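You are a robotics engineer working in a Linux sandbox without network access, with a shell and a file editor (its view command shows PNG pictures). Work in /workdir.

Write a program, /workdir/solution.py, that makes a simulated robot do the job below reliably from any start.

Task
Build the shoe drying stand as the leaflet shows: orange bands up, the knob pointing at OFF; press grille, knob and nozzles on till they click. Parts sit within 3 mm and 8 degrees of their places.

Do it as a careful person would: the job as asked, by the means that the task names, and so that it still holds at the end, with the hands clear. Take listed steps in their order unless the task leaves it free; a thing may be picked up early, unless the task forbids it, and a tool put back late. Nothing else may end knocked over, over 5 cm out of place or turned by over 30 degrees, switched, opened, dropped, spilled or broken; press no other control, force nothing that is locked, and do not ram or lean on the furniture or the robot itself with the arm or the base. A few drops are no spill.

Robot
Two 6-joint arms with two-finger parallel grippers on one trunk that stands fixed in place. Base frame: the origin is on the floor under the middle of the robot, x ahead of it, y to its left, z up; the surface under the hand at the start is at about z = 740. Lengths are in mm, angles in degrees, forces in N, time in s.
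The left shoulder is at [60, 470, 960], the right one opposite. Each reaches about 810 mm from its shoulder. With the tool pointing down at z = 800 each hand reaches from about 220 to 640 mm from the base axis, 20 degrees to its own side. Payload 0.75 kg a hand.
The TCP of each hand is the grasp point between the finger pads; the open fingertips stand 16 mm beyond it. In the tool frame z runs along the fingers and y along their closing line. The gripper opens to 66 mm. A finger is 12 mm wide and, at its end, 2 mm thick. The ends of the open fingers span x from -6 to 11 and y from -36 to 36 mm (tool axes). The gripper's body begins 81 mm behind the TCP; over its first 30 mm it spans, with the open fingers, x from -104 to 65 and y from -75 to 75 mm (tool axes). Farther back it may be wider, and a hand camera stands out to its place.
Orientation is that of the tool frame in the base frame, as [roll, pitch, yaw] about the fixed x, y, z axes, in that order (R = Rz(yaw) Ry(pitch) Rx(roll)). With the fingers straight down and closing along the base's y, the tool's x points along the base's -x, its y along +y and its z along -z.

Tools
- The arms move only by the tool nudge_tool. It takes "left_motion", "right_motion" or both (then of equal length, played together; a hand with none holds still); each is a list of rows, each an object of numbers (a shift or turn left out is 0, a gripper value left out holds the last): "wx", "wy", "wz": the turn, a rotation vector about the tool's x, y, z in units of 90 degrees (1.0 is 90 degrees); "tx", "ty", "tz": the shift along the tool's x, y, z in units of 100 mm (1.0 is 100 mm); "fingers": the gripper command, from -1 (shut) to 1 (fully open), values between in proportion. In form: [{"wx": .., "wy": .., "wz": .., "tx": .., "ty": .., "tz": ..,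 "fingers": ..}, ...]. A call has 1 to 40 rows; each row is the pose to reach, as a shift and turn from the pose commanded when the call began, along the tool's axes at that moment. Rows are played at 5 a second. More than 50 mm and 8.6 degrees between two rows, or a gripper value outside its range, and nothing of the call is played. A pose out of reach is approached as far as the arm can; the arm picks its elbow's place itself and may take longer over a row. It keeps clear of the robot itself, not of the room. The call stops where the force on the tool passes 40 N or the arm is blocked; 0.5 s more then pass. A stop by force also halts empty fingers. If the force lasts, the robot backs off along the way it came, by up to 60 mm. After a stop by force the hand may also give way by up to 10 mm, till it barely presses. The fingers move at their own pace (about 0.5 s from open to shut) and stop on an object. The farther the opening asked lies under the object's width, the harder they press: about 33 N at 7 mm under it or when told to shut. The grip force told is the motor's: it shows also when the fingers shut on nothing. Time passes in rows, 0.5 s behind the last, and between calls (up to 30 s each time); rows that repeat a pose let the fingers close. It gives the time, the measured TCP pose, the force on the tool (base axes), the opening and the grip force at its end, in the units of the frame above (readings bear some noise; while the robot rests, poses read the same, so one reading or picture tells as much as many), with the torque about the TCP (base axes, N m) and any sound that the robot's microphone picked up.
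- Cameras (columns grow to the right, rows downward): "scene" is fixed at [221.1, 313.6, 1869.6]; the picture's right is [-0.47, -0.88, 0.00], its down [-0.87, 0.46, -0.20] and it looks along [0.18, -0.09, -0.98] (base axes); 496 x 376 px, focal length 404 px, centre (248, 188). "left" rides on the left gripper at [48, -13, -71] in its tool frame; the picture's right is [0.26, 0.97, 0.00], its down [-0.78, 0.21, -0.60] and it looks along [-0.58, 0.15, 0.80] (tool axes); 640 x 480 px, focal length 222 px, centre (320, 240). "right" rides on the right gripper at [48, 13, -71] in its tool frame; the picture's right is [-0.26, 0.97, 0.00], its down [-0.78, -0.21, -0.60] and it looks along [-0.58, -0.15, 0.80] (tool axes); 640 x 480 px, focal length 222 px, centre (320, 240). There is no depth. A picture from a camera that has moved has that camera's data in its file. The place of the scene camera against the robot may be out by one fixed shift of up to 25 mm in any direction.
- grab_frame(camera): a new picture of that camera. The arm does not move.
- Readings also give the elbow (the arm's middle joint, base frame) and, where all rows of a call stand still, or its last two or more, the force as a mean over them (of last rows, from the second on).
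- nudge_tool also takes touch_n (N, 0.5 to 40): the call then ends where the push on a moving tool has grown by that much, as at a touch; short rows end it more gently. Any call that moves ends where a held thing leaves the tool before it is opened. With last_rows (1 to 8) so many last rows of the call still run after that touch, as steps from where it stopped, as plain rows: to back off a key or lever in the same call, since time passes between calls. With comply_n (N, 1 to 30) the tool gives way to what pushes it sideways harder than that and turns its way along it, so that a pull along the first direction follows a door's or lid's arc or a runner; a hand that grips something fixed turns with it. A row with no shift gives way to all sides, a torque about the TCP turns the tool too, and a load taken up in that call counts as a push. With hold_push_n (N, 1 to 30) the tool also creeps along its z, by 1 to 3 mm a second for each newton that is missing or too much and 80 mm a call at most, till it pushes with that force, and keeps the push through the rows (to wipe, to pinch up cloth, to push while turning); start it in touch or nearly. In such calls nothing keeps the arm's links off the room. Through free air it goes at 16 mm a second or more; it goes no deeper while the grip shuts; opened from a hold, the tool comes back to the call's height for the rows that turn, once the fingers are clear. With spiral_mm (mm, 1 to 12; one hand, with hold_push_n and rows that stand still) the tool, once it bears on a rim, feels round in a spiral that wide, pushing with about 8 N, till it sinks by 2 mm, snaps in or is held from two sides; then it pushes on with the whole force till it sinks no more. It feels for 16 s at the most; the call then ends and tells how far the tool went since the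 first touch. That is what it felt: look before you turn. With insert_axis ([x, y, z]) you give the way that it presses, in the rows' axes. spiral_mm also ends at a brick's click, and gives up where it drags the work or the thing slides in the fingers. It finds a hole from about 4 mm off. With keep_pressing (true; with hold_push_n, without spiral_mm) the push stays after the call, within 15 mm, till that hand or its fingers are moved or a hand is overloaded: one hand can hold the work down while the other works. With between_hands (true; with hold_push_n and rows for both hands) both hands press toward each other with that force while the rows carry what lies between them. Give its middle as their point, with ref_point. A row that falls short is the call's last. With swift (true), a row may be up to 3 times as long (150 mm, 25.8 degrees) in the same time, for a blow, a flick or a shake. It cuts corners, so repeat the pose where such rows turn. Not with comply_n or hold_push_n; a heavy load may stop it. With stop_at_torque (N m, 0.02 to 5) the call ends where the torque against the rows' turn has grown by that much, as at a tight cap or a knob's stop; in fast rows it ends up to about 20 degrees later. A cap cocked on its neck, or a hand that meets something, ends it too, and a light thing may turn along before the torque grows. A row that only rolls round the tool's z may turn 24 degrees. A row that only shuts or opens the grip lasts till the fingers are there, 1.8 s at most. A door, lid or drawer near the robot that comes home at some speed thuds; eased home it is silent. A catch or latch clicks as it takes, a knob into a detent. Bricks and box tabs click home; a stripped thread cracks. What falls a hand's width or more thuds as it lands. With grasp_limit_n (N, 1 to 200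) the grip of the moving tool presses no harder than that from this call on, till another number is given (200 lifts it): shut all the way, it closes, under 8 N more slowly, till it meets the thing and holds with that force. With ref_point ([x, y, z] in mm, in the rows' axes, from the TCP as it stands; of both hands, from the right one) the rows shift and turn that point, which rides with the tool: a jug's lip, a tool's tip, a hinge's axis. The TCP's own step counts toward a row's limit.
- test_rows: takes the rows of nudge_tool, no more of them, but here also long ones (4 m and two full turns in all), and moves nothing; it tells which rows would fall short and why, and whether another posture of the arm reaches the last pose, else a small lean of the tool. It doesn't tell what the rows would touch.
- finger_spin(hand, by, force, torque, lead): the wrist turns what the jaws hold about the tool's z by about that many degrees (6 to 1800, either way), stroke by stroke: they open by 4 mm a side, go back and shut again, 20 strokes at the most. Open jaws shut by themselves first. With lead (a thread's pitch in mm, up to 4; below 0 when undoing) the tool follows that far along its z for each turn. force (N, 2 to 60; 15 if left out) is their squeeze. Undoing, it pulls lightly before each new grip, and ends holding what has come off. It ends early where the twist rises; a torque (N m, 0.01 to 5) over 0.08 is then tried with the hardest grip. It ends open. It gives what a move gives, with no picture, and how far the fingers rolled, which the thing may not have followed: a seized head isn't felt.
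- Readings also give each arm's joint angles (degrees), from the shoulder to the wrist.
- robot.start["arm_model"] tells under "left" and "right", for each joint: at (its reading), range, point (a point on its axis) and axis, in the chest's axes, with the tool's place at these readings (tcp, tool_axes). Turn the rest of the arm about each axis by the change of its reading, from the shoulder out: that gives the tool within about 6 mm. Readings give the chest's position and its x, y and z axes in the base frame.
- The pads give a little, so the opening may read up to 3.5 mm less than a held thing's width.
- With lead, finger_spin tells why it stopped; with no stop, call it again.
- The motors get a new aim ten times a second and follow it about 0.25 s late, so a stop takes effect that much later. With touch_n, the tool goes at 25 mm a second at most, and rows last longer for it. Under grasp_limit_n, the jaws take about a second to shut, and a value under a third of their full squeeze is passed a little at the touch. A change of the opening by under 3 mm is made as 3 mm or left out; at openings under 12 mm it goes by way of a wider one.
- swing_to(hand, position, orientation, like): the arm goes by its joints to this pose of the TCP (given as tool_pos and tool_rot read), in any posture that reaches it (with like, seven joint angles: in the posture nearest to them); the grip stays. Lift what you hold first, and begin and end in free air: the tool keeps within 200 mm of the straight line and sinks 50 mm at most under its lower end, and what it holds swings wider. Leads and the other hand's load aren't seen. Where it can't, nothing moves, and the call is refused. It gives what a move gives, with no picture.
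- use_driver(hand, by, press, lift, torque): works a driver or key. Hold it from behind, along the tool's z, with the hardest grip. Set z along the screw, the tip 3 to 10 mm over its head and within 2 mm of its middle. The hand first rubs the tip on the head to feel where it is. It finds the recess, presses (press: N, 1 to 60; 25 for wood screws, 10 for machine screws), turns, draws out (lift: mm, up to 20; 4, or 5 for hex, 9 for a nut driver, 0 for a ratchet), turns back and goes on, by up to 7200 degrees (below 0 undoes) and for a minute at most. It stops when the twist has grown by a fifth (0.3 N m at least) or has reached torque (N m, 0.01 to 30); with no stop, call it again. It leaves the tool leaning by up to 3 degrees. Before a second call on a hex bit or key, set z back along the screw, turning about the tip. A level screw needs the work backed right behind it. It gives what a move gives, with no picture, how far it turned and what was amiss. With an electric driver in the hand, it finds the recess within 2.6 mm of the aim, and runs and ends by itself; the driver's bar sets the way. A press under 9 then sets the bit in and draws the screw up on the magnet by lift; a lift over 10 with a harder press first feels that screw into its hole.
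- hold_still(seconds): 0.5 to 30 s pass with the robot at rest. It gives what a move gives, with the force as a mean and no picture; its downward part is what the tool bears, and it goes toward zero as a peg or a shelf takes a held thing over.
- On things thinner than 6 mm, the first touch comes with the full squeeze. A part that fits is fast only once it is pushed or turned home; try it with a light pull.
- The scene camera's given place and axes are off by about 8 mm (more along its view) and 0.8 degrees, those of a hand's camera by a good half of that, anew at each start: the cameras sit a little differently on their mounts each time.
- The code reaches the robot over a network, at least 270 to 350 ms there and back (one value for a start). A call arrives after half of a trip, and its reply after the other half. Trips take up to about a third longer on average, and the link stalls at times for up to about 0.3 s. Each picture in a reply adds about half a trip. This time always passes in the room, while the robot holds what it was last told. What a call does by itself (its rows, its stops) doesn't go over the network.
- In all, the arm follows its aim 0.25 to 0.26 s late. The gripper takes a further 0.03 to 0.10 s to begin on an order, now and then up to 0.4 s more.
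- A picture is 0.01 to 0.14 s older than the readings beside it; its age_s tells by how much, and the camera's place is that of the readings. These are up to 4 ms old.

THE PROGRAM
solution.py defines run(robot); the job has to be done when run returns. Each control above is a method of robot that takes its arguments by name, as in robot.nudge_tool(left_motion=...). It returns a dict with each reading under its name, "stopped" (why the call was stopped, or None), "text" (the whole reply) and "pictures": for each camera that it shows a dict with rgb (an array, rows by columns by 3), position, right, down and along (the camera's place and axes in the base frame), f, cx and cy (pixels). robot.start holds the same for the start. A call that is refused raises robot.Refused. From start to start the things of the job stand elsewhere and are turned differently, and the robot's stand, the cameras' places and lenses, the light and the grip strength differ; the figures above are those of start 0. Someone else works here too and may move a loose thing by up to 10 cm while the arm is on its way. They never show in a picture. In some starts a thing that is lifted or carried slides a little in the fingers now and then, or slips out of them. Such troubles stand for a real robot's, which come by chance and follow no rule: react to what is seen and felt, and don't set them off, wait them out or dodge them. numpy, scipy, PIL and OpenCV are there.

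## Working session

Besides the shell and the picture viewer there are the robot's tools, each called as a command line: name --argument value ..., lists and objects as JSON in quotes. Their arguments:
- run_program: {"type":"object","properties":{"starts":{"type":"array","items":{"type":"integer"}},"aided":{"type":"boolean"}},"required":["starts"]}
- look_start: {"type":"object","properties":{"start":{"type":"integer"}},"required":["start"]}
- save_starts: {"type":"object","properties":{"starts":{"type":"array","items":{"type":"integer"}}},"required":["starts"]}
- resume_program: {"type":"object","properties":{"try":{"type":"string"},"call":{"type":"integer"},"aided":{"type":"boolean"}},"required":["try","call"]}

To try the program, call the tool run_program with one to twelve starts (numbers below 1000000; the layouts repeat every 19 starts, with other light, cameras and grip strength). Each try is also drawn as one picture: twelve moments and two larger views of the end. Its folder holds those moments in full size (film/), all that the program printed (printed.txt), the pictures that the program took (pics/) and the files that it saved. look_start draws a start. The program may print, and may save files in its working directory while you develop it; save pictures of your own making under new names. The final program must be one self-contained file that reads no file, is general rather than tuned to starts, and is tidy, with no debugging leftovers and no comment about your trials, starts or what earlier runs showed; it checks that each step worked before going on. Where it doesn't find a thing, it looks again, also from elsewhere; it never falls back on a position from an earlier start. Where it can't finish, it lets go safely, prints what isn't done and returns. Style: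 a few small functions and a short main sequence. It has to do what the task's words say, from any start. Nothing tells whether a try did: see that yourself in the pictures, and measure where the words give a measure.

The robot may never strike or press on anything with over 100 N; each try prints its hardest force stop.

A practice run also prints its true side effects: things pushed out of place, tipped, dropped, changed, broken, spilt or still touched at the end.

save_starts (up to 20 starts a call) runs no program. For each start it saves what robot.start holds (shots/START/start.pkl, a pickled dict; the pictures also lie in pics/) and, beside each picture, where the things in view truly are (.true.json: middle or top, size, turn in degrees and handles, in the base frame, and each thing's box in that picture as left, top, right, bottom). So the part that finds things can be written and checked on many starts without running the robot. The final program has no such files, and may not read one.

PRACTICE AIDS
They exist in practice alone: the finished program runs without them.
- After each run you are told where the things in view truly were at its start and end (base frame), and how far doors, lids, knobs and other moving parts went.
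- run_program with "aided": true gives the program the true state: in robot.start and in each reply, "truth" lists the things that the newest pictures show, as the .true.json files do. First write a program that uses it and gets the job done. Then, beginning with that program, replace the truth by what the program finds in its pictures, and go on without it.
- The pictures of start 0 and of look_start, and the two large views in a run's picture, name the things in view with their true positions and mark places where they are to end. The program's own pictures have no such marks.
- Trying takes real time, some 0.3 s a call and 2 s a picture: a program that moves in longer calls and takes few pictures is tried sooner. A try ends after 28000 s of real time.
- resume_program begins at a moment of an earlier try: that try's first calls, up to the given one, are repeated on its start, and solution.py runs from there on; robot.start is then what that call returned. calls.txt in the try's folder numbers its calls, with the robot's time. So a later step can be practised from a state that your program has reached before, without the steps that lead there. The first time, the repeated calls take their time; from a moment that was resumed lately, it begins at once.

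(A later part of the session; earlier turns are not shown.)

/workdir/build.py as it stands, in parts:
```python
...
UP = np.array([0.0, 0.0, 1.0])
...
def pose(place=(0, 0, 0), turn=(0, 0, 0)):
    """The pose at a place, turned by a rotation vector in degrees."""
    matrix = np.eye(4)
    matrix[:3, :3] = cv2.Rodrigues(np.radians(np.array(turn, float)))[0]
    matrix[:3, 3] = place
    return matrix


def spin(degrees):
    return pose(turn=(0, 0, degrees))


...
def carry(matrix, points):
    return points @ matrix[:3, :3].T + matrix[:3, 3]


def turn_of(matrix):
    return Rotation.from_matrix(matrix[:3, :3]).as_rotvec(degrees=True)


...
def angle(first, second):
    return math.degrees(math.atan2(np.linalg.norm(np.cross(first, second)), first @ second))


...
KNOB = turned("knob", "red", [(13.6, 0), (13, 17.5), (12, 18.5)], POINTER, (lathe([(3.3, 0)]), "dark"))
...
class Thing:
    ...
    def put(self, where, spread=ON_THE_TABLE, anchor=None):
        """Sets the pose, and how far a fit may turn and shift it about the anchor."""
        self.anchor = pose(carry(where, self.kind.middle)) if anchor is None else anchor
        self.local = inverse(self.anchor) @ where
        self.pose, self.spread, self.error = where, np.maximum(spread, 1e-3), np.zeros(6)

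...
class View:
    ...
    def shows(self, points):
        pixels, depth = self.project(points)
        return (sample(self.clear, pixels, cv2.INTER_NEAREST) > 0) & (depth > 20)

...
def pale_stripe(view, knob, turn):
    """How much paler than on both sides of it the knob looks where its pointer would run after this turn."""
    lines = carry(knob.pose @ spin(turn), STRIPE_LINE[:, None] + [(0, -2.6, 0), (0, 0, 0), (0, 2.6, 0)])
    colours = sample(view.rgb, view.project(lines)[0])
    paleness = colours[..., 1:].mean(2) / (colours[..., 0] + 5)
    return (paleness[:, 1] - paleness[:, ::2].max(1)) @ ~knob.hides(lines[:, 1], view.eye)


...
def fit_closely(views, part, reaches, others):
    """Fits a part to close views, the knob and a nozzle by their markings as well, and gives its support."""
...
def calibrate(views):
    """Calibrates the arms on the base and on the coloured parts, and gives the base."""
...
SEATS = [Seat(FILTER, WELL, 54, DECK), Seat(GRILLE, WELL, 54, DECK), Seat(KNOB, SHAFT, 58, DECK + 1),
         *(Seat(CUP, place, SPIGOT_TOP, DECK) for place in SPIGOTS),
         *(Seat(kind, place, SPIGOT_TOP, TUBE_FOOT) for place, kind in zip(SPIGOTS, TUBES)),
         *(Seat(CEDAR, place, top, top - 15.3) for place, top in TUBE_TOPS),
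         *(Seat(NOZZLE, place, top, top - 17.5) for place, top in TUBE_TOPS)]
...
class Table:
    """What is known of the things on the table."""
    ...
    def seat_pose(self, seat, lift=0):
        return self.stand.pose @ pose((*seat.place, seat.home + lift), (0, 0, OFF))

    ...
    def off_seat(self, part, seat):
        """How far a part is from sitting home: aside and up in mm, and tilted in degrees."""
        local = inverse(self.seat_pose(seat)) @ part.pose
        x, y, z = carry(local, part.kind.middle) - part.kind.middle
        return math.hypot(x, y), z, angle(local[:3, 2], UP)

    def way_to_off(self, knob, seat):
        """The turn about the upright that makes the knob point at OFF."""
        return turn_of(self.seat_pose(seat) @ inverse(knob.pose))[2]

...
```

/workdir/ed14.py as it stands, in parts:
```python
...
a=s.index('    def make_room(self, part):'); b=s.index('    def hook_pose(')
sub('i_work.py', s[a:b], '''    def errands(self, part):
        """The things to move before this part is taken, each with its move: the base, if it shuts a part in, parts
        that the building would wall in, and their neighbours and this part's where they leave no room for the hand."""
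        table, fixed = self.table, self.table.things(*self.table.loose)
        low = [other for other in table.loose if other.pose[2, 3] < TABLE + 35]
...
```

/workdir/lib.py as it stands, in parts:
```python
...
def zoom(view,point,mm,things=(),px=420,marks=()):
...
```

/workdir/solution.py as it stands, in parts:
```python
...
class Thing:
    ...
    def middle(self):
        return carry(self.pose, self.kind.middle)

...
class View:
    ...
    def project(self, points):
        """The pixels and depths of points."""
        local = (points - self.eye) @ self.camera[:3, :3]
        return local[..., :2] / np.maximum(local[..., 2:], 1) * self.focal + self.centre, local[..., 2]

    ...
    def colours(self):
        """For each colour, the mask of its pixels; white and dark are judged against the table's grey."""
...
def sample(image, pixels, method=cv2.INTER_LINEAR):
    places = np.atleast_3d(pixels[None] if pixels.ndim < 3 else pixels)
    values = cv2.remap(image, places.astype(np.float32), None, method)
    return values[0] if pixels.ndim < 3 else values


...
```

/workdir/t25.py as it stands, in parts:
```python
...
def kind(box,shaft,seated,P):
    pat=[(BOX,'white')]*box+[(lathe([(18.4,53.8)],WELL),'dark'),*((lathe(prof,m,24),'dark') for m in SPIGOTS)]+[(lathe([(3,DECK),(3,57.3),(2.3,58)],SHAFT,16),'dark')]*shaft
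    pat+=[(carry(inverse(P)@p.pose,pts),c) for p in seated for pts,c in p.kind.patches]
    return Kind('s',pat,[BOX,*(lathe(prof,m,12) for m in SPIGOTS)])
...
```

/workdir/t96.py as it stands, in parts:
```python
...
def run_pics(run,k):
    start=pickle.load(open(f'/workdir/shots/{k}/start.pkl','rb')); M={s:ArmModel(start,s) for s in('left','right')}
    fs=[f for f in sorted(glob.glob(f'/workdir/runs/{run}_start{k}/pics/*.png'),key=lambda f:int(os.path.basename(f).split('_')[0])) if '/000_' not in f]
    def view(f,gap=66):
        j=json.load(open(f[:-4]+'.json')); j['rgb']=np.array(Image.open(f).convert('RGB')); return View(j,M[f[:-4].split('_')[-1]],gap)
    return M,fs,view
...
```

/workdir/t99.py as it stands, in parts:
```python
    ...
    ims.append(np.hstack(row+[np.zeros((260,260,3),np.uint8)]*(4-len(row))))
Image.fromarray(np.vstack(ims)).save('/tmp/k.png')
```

View /workdir/runs/041_start145/film.png

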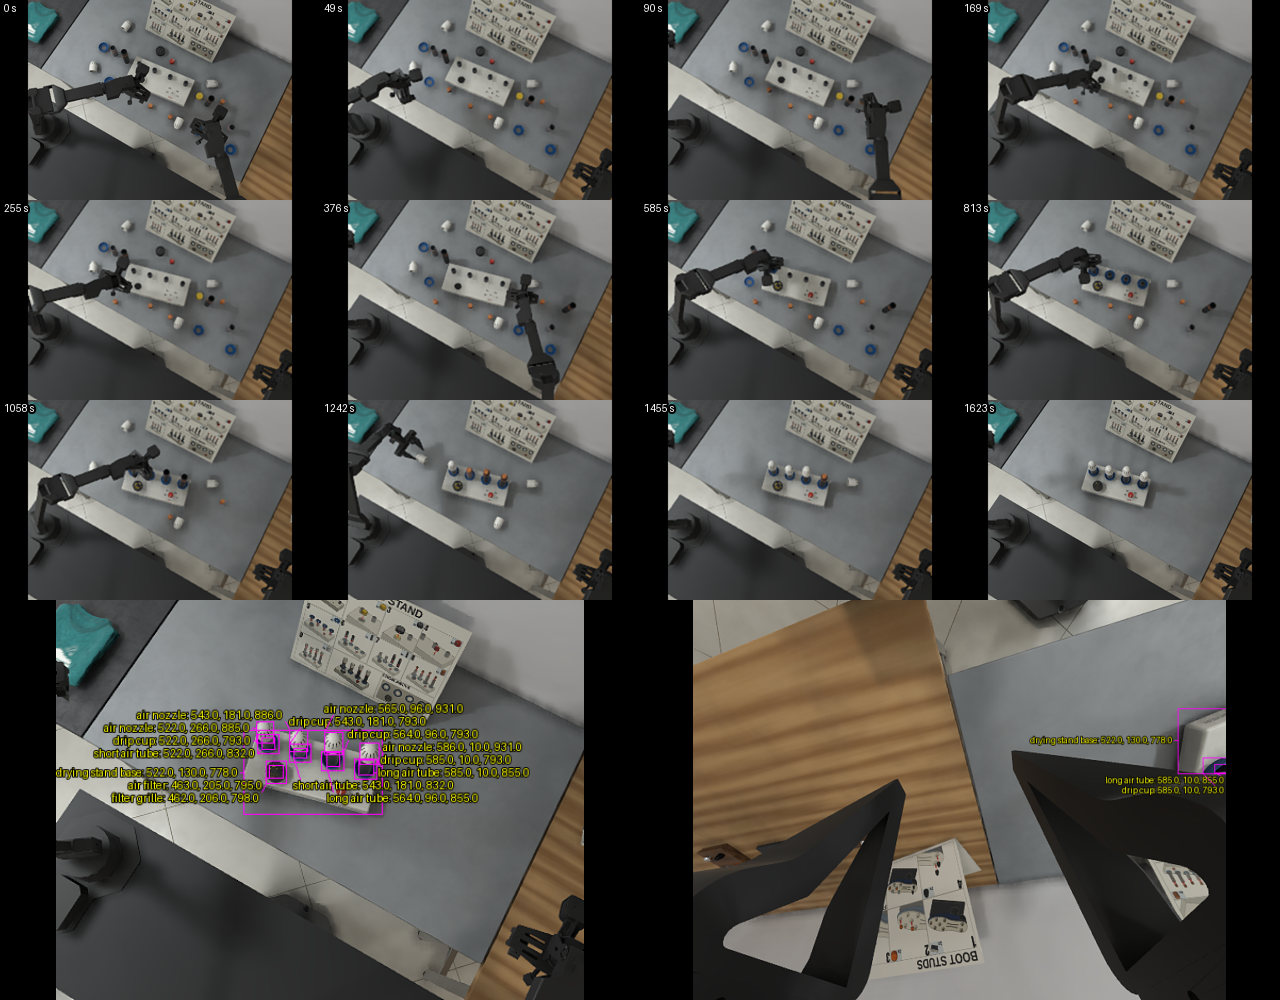

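```bash
cd /workdir && cat > t100.py <<'EOF'
from t96 import *
M,fs,view=run_pics('041',145); V=[view(f) for f in fs[:22]]; stand=calibrate(V); del V
print('stand at start',stand.pose[:3,3],turn_of(stand.pose))
P=stand.pose.copy(); P[:3,:3]=spin(8)[:3,:3]@P[:3,:3]; P[:2,3]+=(-28,5)
stand.put(P,(3,3,1,.3,.3,2))
num=lambda f:int(os.path.basename(f).split('_')[0])
late=[f for f in fs[22:] if num(f)>150]
near=[v for v in (view(f,43) for f in late[::3]) if 150<math.dist(v.eye,P[:3,3])<380 and v.shows(P[None,:3,3])[0]][:8]
print(len(near),'score',fit_closely(near,stand,(8,6,4,3,2),[]),stand.pose[:3,3],turn_of(stand.pose))
t=Table.__new__(Table); t.stand=stand; seat=SEATS[2]; ks=[]; best={}; ims=[]
for f in fs[22:]:
    v=view(f,43); n=num(f); knob=Thing(KNOB,t.seat_pose(seat)); top=carry(knob.pose,np.array([0,0,18.]))
    for i in (0,11,12,13,14):
        s=SEATS[i]; p=Thing(s.kind,t.seat_pose(s)); tp=carry(p.pose,2*s.kind.middle)
        if 75<math.dist(v.eye,tp)<230 and v.shows(tp[None])[0]:
            p.put(p.pose,(2,2,2,2,2,2)); sc=fit_closely([v],p,(4,3,2),[stand])
            if sc>0.45: best[i]=(n,sc,t.off_seat(p,s))
    if math.dist(v.eye,top)>260 or not v.shows(top[None])[0] or angle(v.eye-top,UP)>62: continue
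    knob.put(knob.pose,(1,1,5,2,2,1)); s=fit_closely([v],knob,(4,3,2),[stand])
    if s>0.45 and pale_stripe(v,knob,0)>2.5:
        ks.append((n,round(-t.way_to_off(knob,seat),1))); im=zoom(v,top,60,[],px=320); cv2.putText(im,str(n),(5,20),0,0.6,(255,255,0),2); ims.append(im)
print('knob',ks); print({SEATS[i].kind.name+str(i):(b[0],np.round(b[2],1)) for i,b in best.items()})
ims=ims[:2]+ims[-2:]
if ims: Image.fromarray(np.hstack(ims)).save('/tmp/k.png')
EOF
timeout 500 python t100.py 2>&1 | tail -12; grep -n "" runs/041_start14[45]/printed.txt | cut -c1-200
```

```text
stand at start [549.81 121.62 740.  ] [  0.   -0.  -84.7]
8 score 0.4130523902015392 [522.33 127.42 740.02] [  0.03   0.15 -76.26]
knob [(235, np.float64(-0.3)), (242, np.float64(-0.4)), (305, np.float64(-0.8)), (447, np.float64(0.2)), (453, np.float64(-0.1)), (587, np.float64(1.0)), (641, np.float64(-0.6)), (643, np.float64(0.6)), (677, np.float64(-1.2))]
{'filter0': (187, array([0.2, 0.5, 0.2])), 'cedar insert11': (463, array([0.5, 0.4, 0.7])), 'cedar insert12': (481, array([1. , 0.3, 0.1])), 'cedar insert13': (561, array([ 2.1, -0.4,  0.6])), 'cedar insert14': (503, array([1.9, 0.6, 0.1]))}
runs/041_start144/printed.txt:1:Trying again: the nozzle is held badly.
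runs/041_start144/printed.txt:2:The stand is built.
runs/041_start145/printed.txt:1:Trying again: the cedar insert is not where it was.
runs/041_start145/printed.txt:2:Trying again: the nozzle was missed by the fingers.
runs/041_start145/printed.txt:3:The stand is built.
```

View /tmp/k.png

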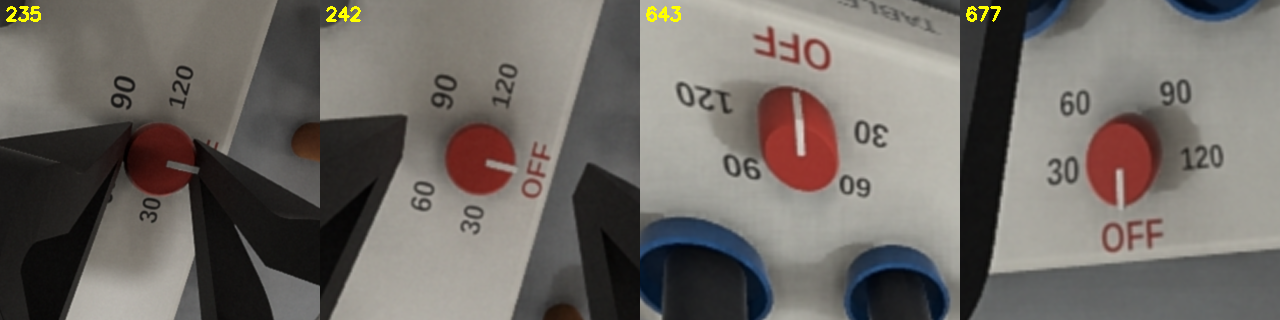

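```bash
cd /workdir && cat > t101.py <<'EOF'
from t96 import *
rows=[]
for k in range(144,156):
    M,fs,view=run_pics('041',k); V=[view(f) for f in fs[:22]]; stand=calibrate(V); del V
    if k==145: stand.put(pose((522.3,127.4,740),(0,0,-76.3)),(1,1,1,1,1,1))
    c=carry(stand.pose,np.array([0,32,120.])); best=None
    for f in fs[-45:]:
        v=view(f,43); n=int(os.path.basename(f).split('_')[0])
        ends=carry(stand.pose,np.array([[-132,32,150.],[132,32,150.],[-132,32,60.],[132,32,60.]]))
        if math.dist(v.eye,c)<480 and v.shows(ends).sum()>=3: best=(n,v)
    if best is None: best=(int(os.path.basename(fs[-1]).split('_')[0]),view(fs[-1],43))
    im=cv2.resize(np.array(Image.open([f for f in fs if int(os.path.basename(f).split('_')[0])==best[0]][0]).convert('RGB')),(480,360),interpolation=cv2.INTER_AREA)
    cv2.putText(im,f'{k} #{best[0]}/{os.path.basename(fs[-1]).split("_")[0]}',(5,20),0,0.6,(255,255,0),2); rows.append(im)
Image.fromarray(np.vstack([np.hstack(rows[i:i+4]) for i in (0,4,8)])).save('/tmp/end.png')
EOF
timeout 570 python t101.py 2>&1 | tail -5
```

```text
(no output)
```

View /tmp/end.png

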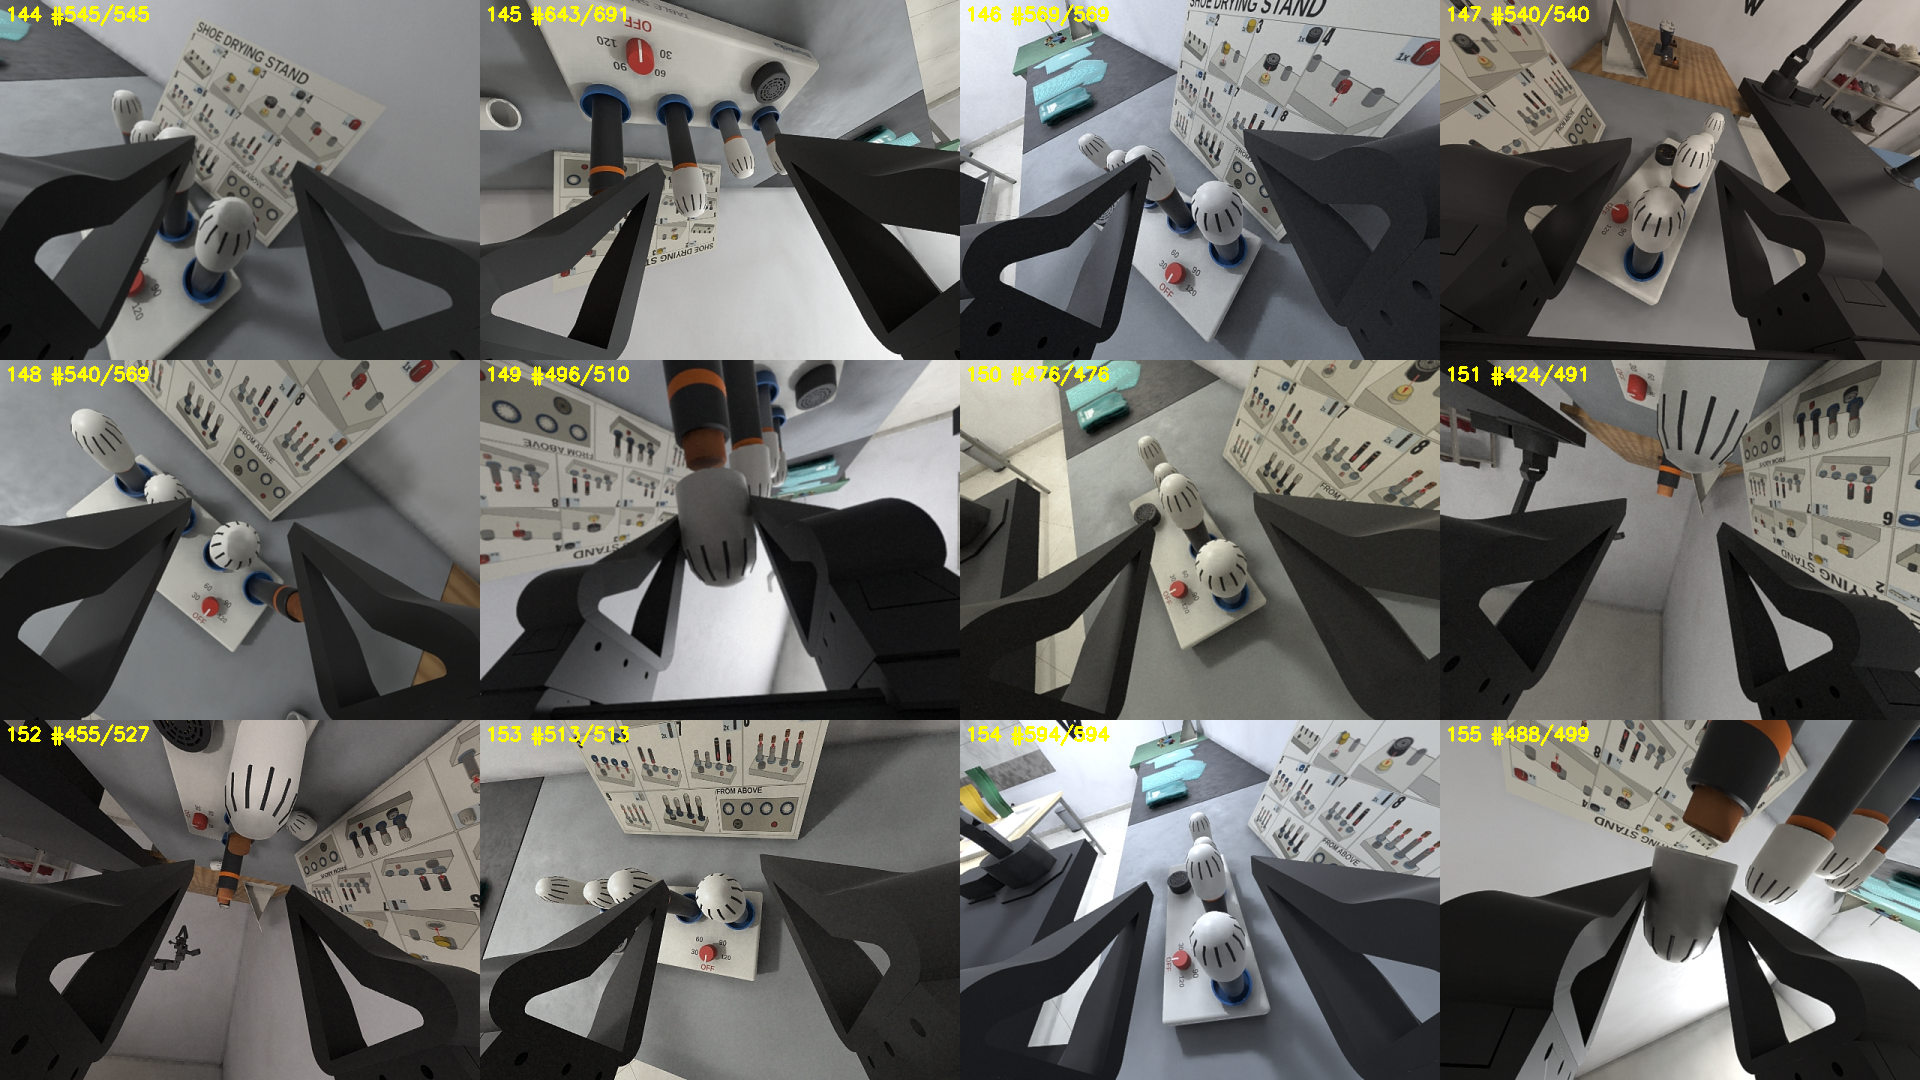

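```bash
cd /workdir && grep -n "orange" solution.py | head; head -5 runs/041_start145/calls.txt | cut -c1-200; for k in $(seq 144 155); do echo -n "$k: "; grep -ciE "thud|left the|slip|blocked" runs/041_start$k/calls.txt; done; cat > t102.py <<'EOF'
from t96 import *
for k in sys.argv[1:]:
    M,fs,view=run_pics('041',k); V=[view(f) for f in fs[:22]]; stand=calibrate(V); del V
    if k=='145': stand.put(pose((522.3,127.4,740),(0,0,-76.3)),(1,1,1,1,1,1))
    t=Table.__new__(Table); t.stand=stand; best={}
    for f in fs[-70:]:
        v=view(f,43)
        for i in (7,8,9,10):
            s=SEATS[i]; P=t.seat_pose(s); h=2*s.kind.middle[2]; out=v.eye-P[:3,3]; out[2]=0; out/=np.linalg.norm(out)
            pts=np.array([P[:3,3]+15*out+z*UP for z in np.arange(h-30,h-14,1.)])
            if v.shows(pts).all() and math.dist(v.eye,pts[0])<330 and angle(v.eye-pts[0],UP)>35:
                o=sample(v.colours['orange'],v.project(pts)[0]); best[i]=best.get(i,0)+int((o>100).sum()>=3)
    print(k,'views with orange near the top of each tube:',[best.get(i) for i in (7,8,9,10)],flush=True)
EOF
printf "%s\n" $(seq 144 155) | OMP_NUM_THREADS=1 OPENBLAS_NUM_THREADS=1 timeout 540 xargs -P 3 -I{} python t102.py {} 2>&1 | tail -14
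```

```text
180:CONTRAST = {"blue": (-1, 0, 1), "not blue": (1, 0, -1), "orange": (1, 0, -1), "yellow": (0.5, 0.5, -1),
221:    band, bore = (lathe([(16.3, height - 24.5), (16.3, height - 17)]), "orange"), (lathe([(12.8, height)]), "dark")
234:CEDAR = turned("cedar insert", "orange", [(10.5, 0), (11.9, 1.5), (11.9, 28.5), (10.5, 30)])
362:        masks = {"blue": vivid & (abs(hue - 215) < 22), "orange": vivid & (abs(hue - 22) < 10),
1 1.7 s swing_to
2 4.3 s swing_to
3 7.9 s nudge_tool
4 8.2 s grab_frame
5 11.0 s nudge_tool
144: 0
145: 0
146: 0
147: 0
148: 0
149: 0
150: 0
151: 0
152: 0
153: 0
154: 0
155: 0
146 views with orange near the top of each tube: [2, 1, 7, 6]
144 views with orange near the top of each tube: [2, 4, 5, 3]
145 views with orange near the top of each tube: [5, 4, 9, 5]
147 views with orange near the top of each tube: [7, 8, 4, 5]
149 views with orange near the top of each tube: [5, 3, 5, 1]
148 views with orange near the top of each tube: [4, 2, 4, 3]
150 views with orange near the top of each tube: [2, 2, 3, 1]
151 views with orange near the top of each tube: [1, 5, 3, 3]
152 views with orange near the top of each tube: [6, 5, 3, 0]
153 views with orange near the top of each tube: [8, 4, 4, 1]
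154 views with orange near the top of each tube: [5, 1, 2, 5]
155 views with orange near the top of each tube: [4, 5, 5, 1]
```

```bash
cd /workdir && python - <<'EOF'
import glob,os,cv2,numpy as np
from PIL import Image
def sheet(k,lo,hi,out):
    fs=[f for f in sorted(glob.glob(f'runs/041_start{k}/pics/*.png'),key=lambda f:int(os.path.basename(f).split('_')[0])) if lo<=int(os.path.basename(f).split('_')[0])<=hi]
    print(k,len(fs))
    fs=fs[:48]; ims=[]
    for f in fs:
        im=cv2.resize(np.array(Image.open(f).convert('RGB')),(240,180),interpolation=cv2.INTER_AREA); cv2.putText(im,os.path.basename(f)[:5],(3,14),0,0.5,(255,255,0),2); ims.append(im)
    ims+=[np.zeros((180,240,3),np.uint8)]*(-len(ims)%8)
    Image.fromarray(np.vstack([np.hstack(ims[i:i+8]) for i in range(0,len(ims),8)])).save(out)
sheet(145,505,691,'/tmp/a.png'); sheet(144,412,545,'/tmp/b.png')
EOF
```

```text
145 51
144 30
```

View /tmp/a.png

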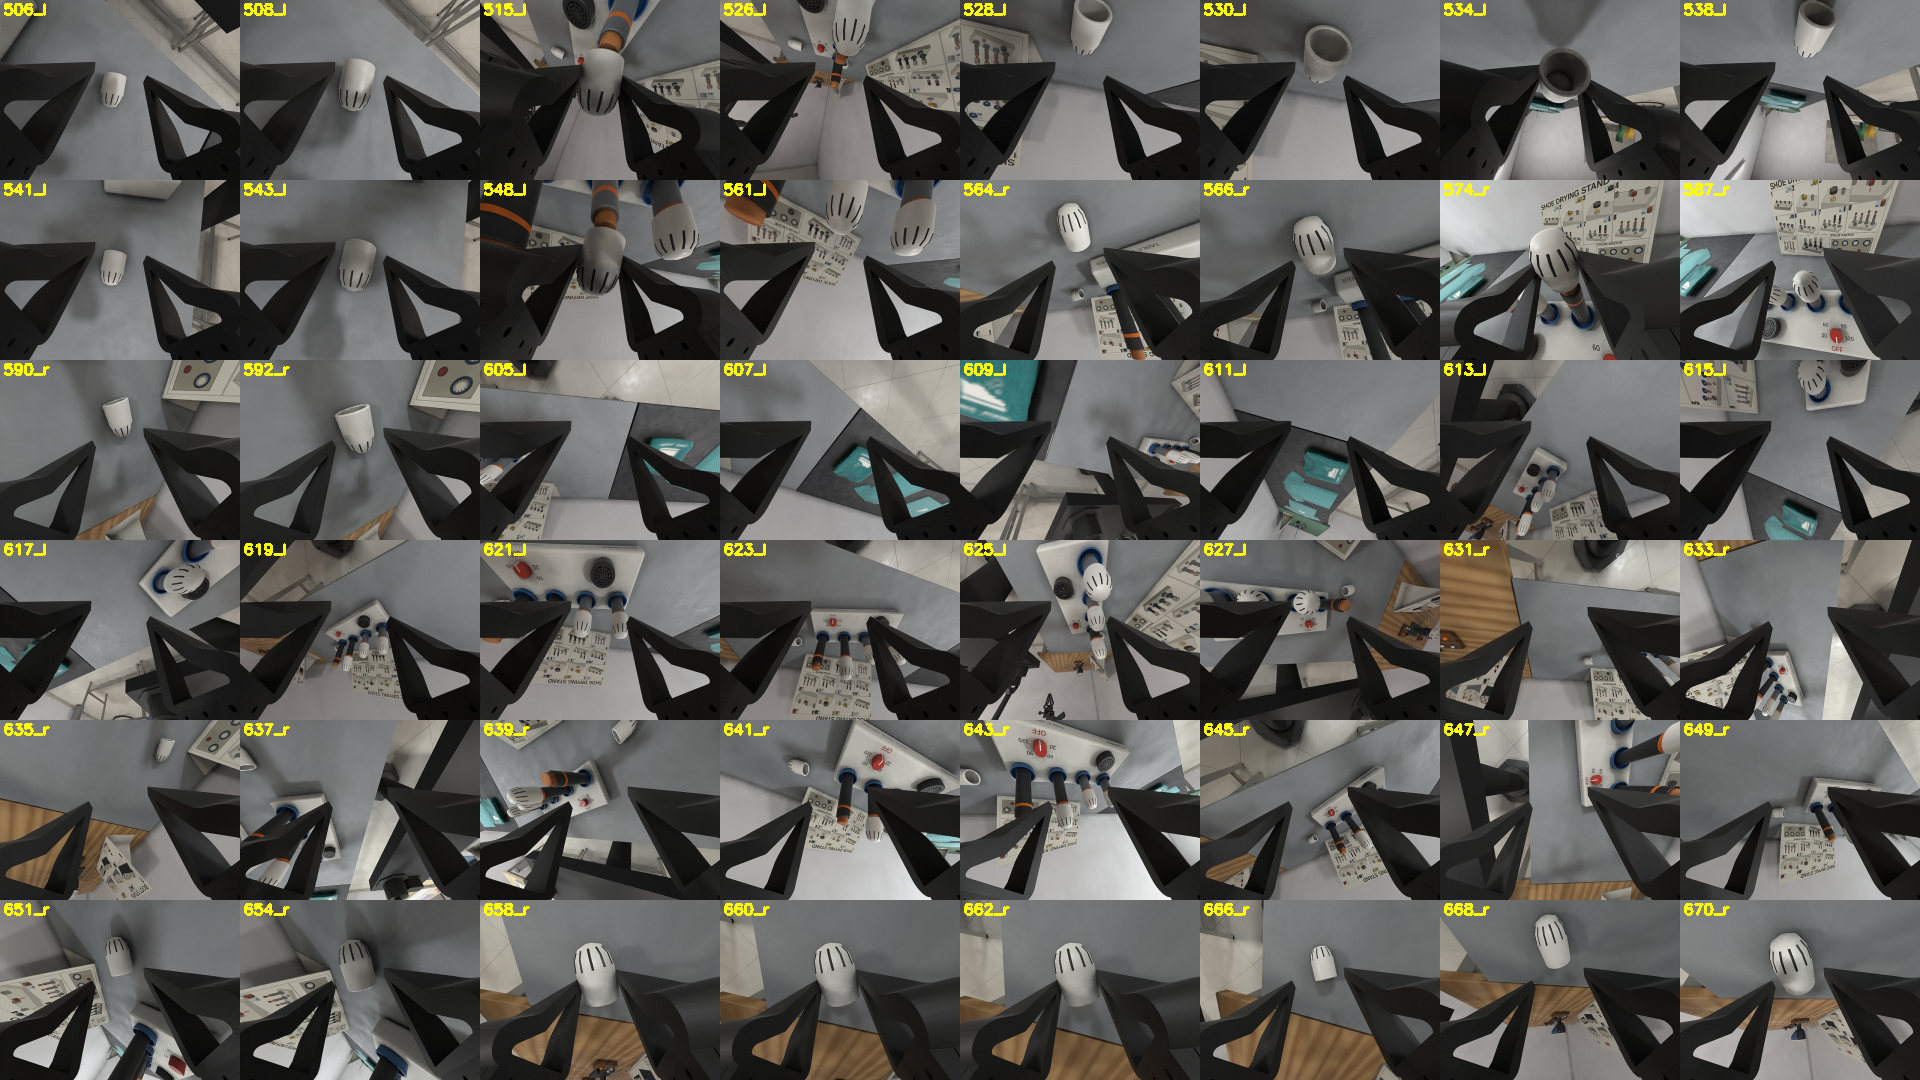

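View /tmp/b.png

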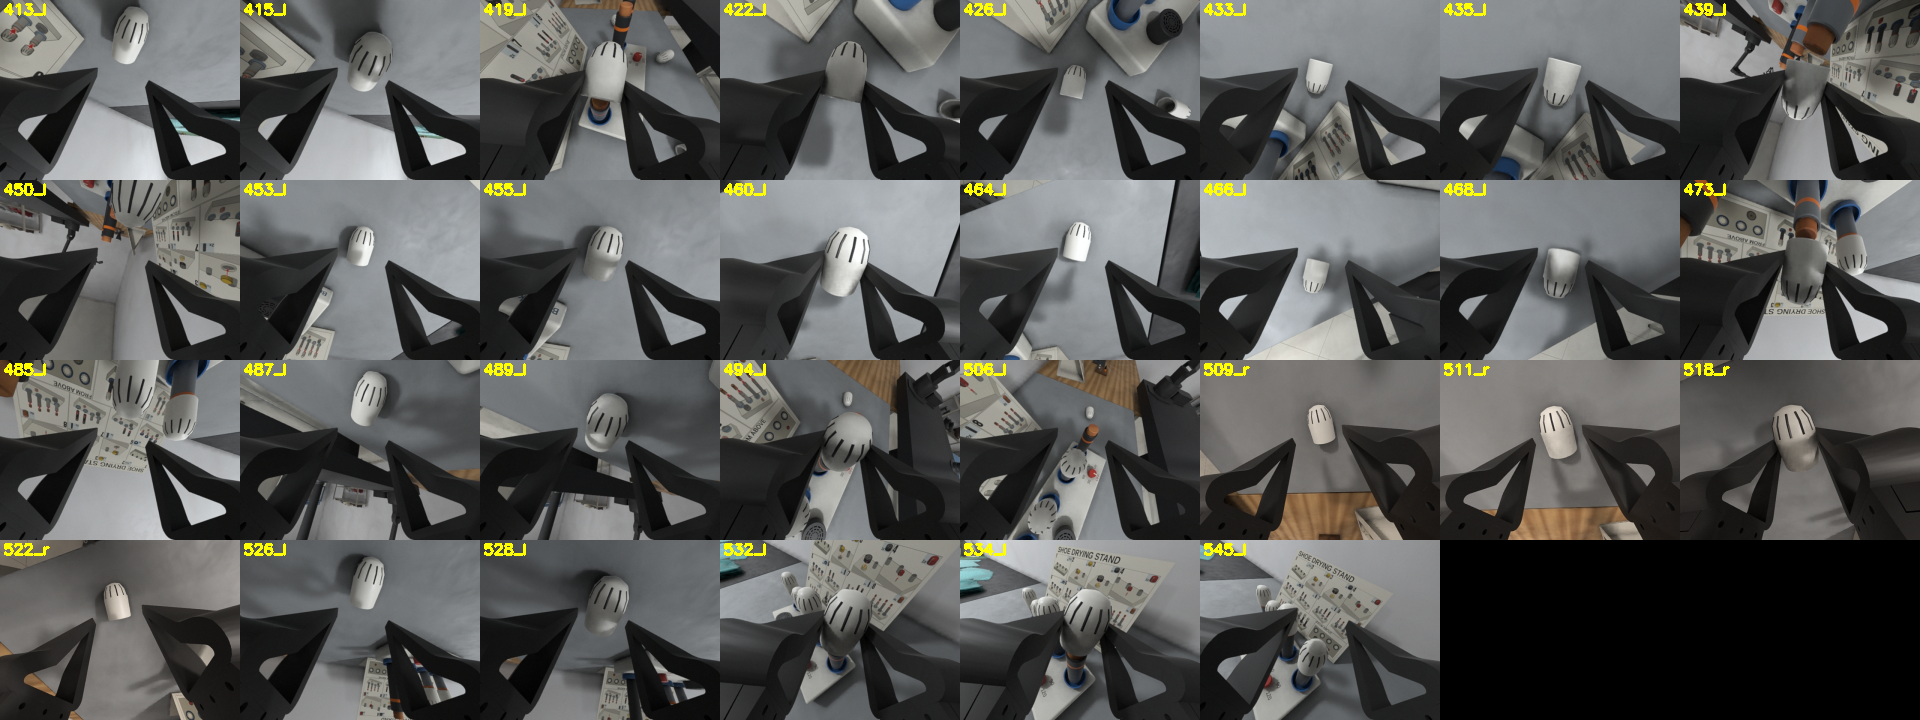

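```bash
cd /workdir && cat > t103.py <<'EOF'
from t96 import *
M,fs,view=run_pics('041',152); V=[view(f) for f in fs[:22]]; stand=calibrate(V); del V
t=Table.__new__(Table); t.stand=stand; s=SEATS[10]; P=t.seat_pose(s); top=P[:3,3]+(2*s.kind.middle[2]-20)*UP; ims=[]
print(s.kind.name,P[:3,3])
for f in fs[22:]:
    n=int(os.path.basename(f).split('_')[0])
    if n<330: continue
    v=view(f,43)
    if v.shows(top[None])[0] and 80<math.dist(v.eye,top)<420 and angle(v.eye-top,UP)>30:
        im=zoom(v,top,70,[],px=260); cv2.putText(im,str(n),(5,20),0,0.6,(255,255,0),2); ims.append(im)
ims=ims[-12:]; ims+=[np.zeros((260,260,3),np.uint8)]*(-len(ims)%6)
Image.fromarray(np.vstack([np.hstack(ims[i:i+6]) for i in range(0,len(ims),6)])).save('/tmp/k.png')
EOF
timeout 400 python t103.py 2>&1 | tail -3; cmp solution.py final_v2.py && cmp solution.py runs/041_start152/solution.py && echo unchanged
```

```text
long tube [492.77 137.68 789.5 ]
unchanged
```

View /tmp/k.png

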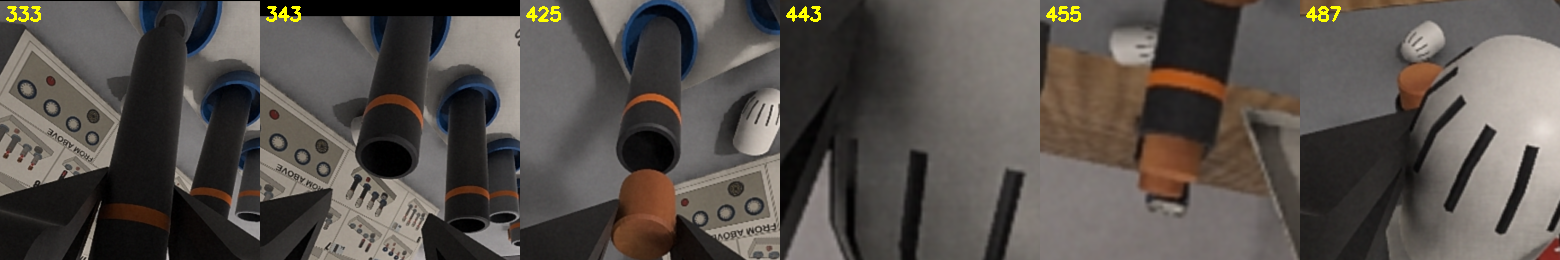

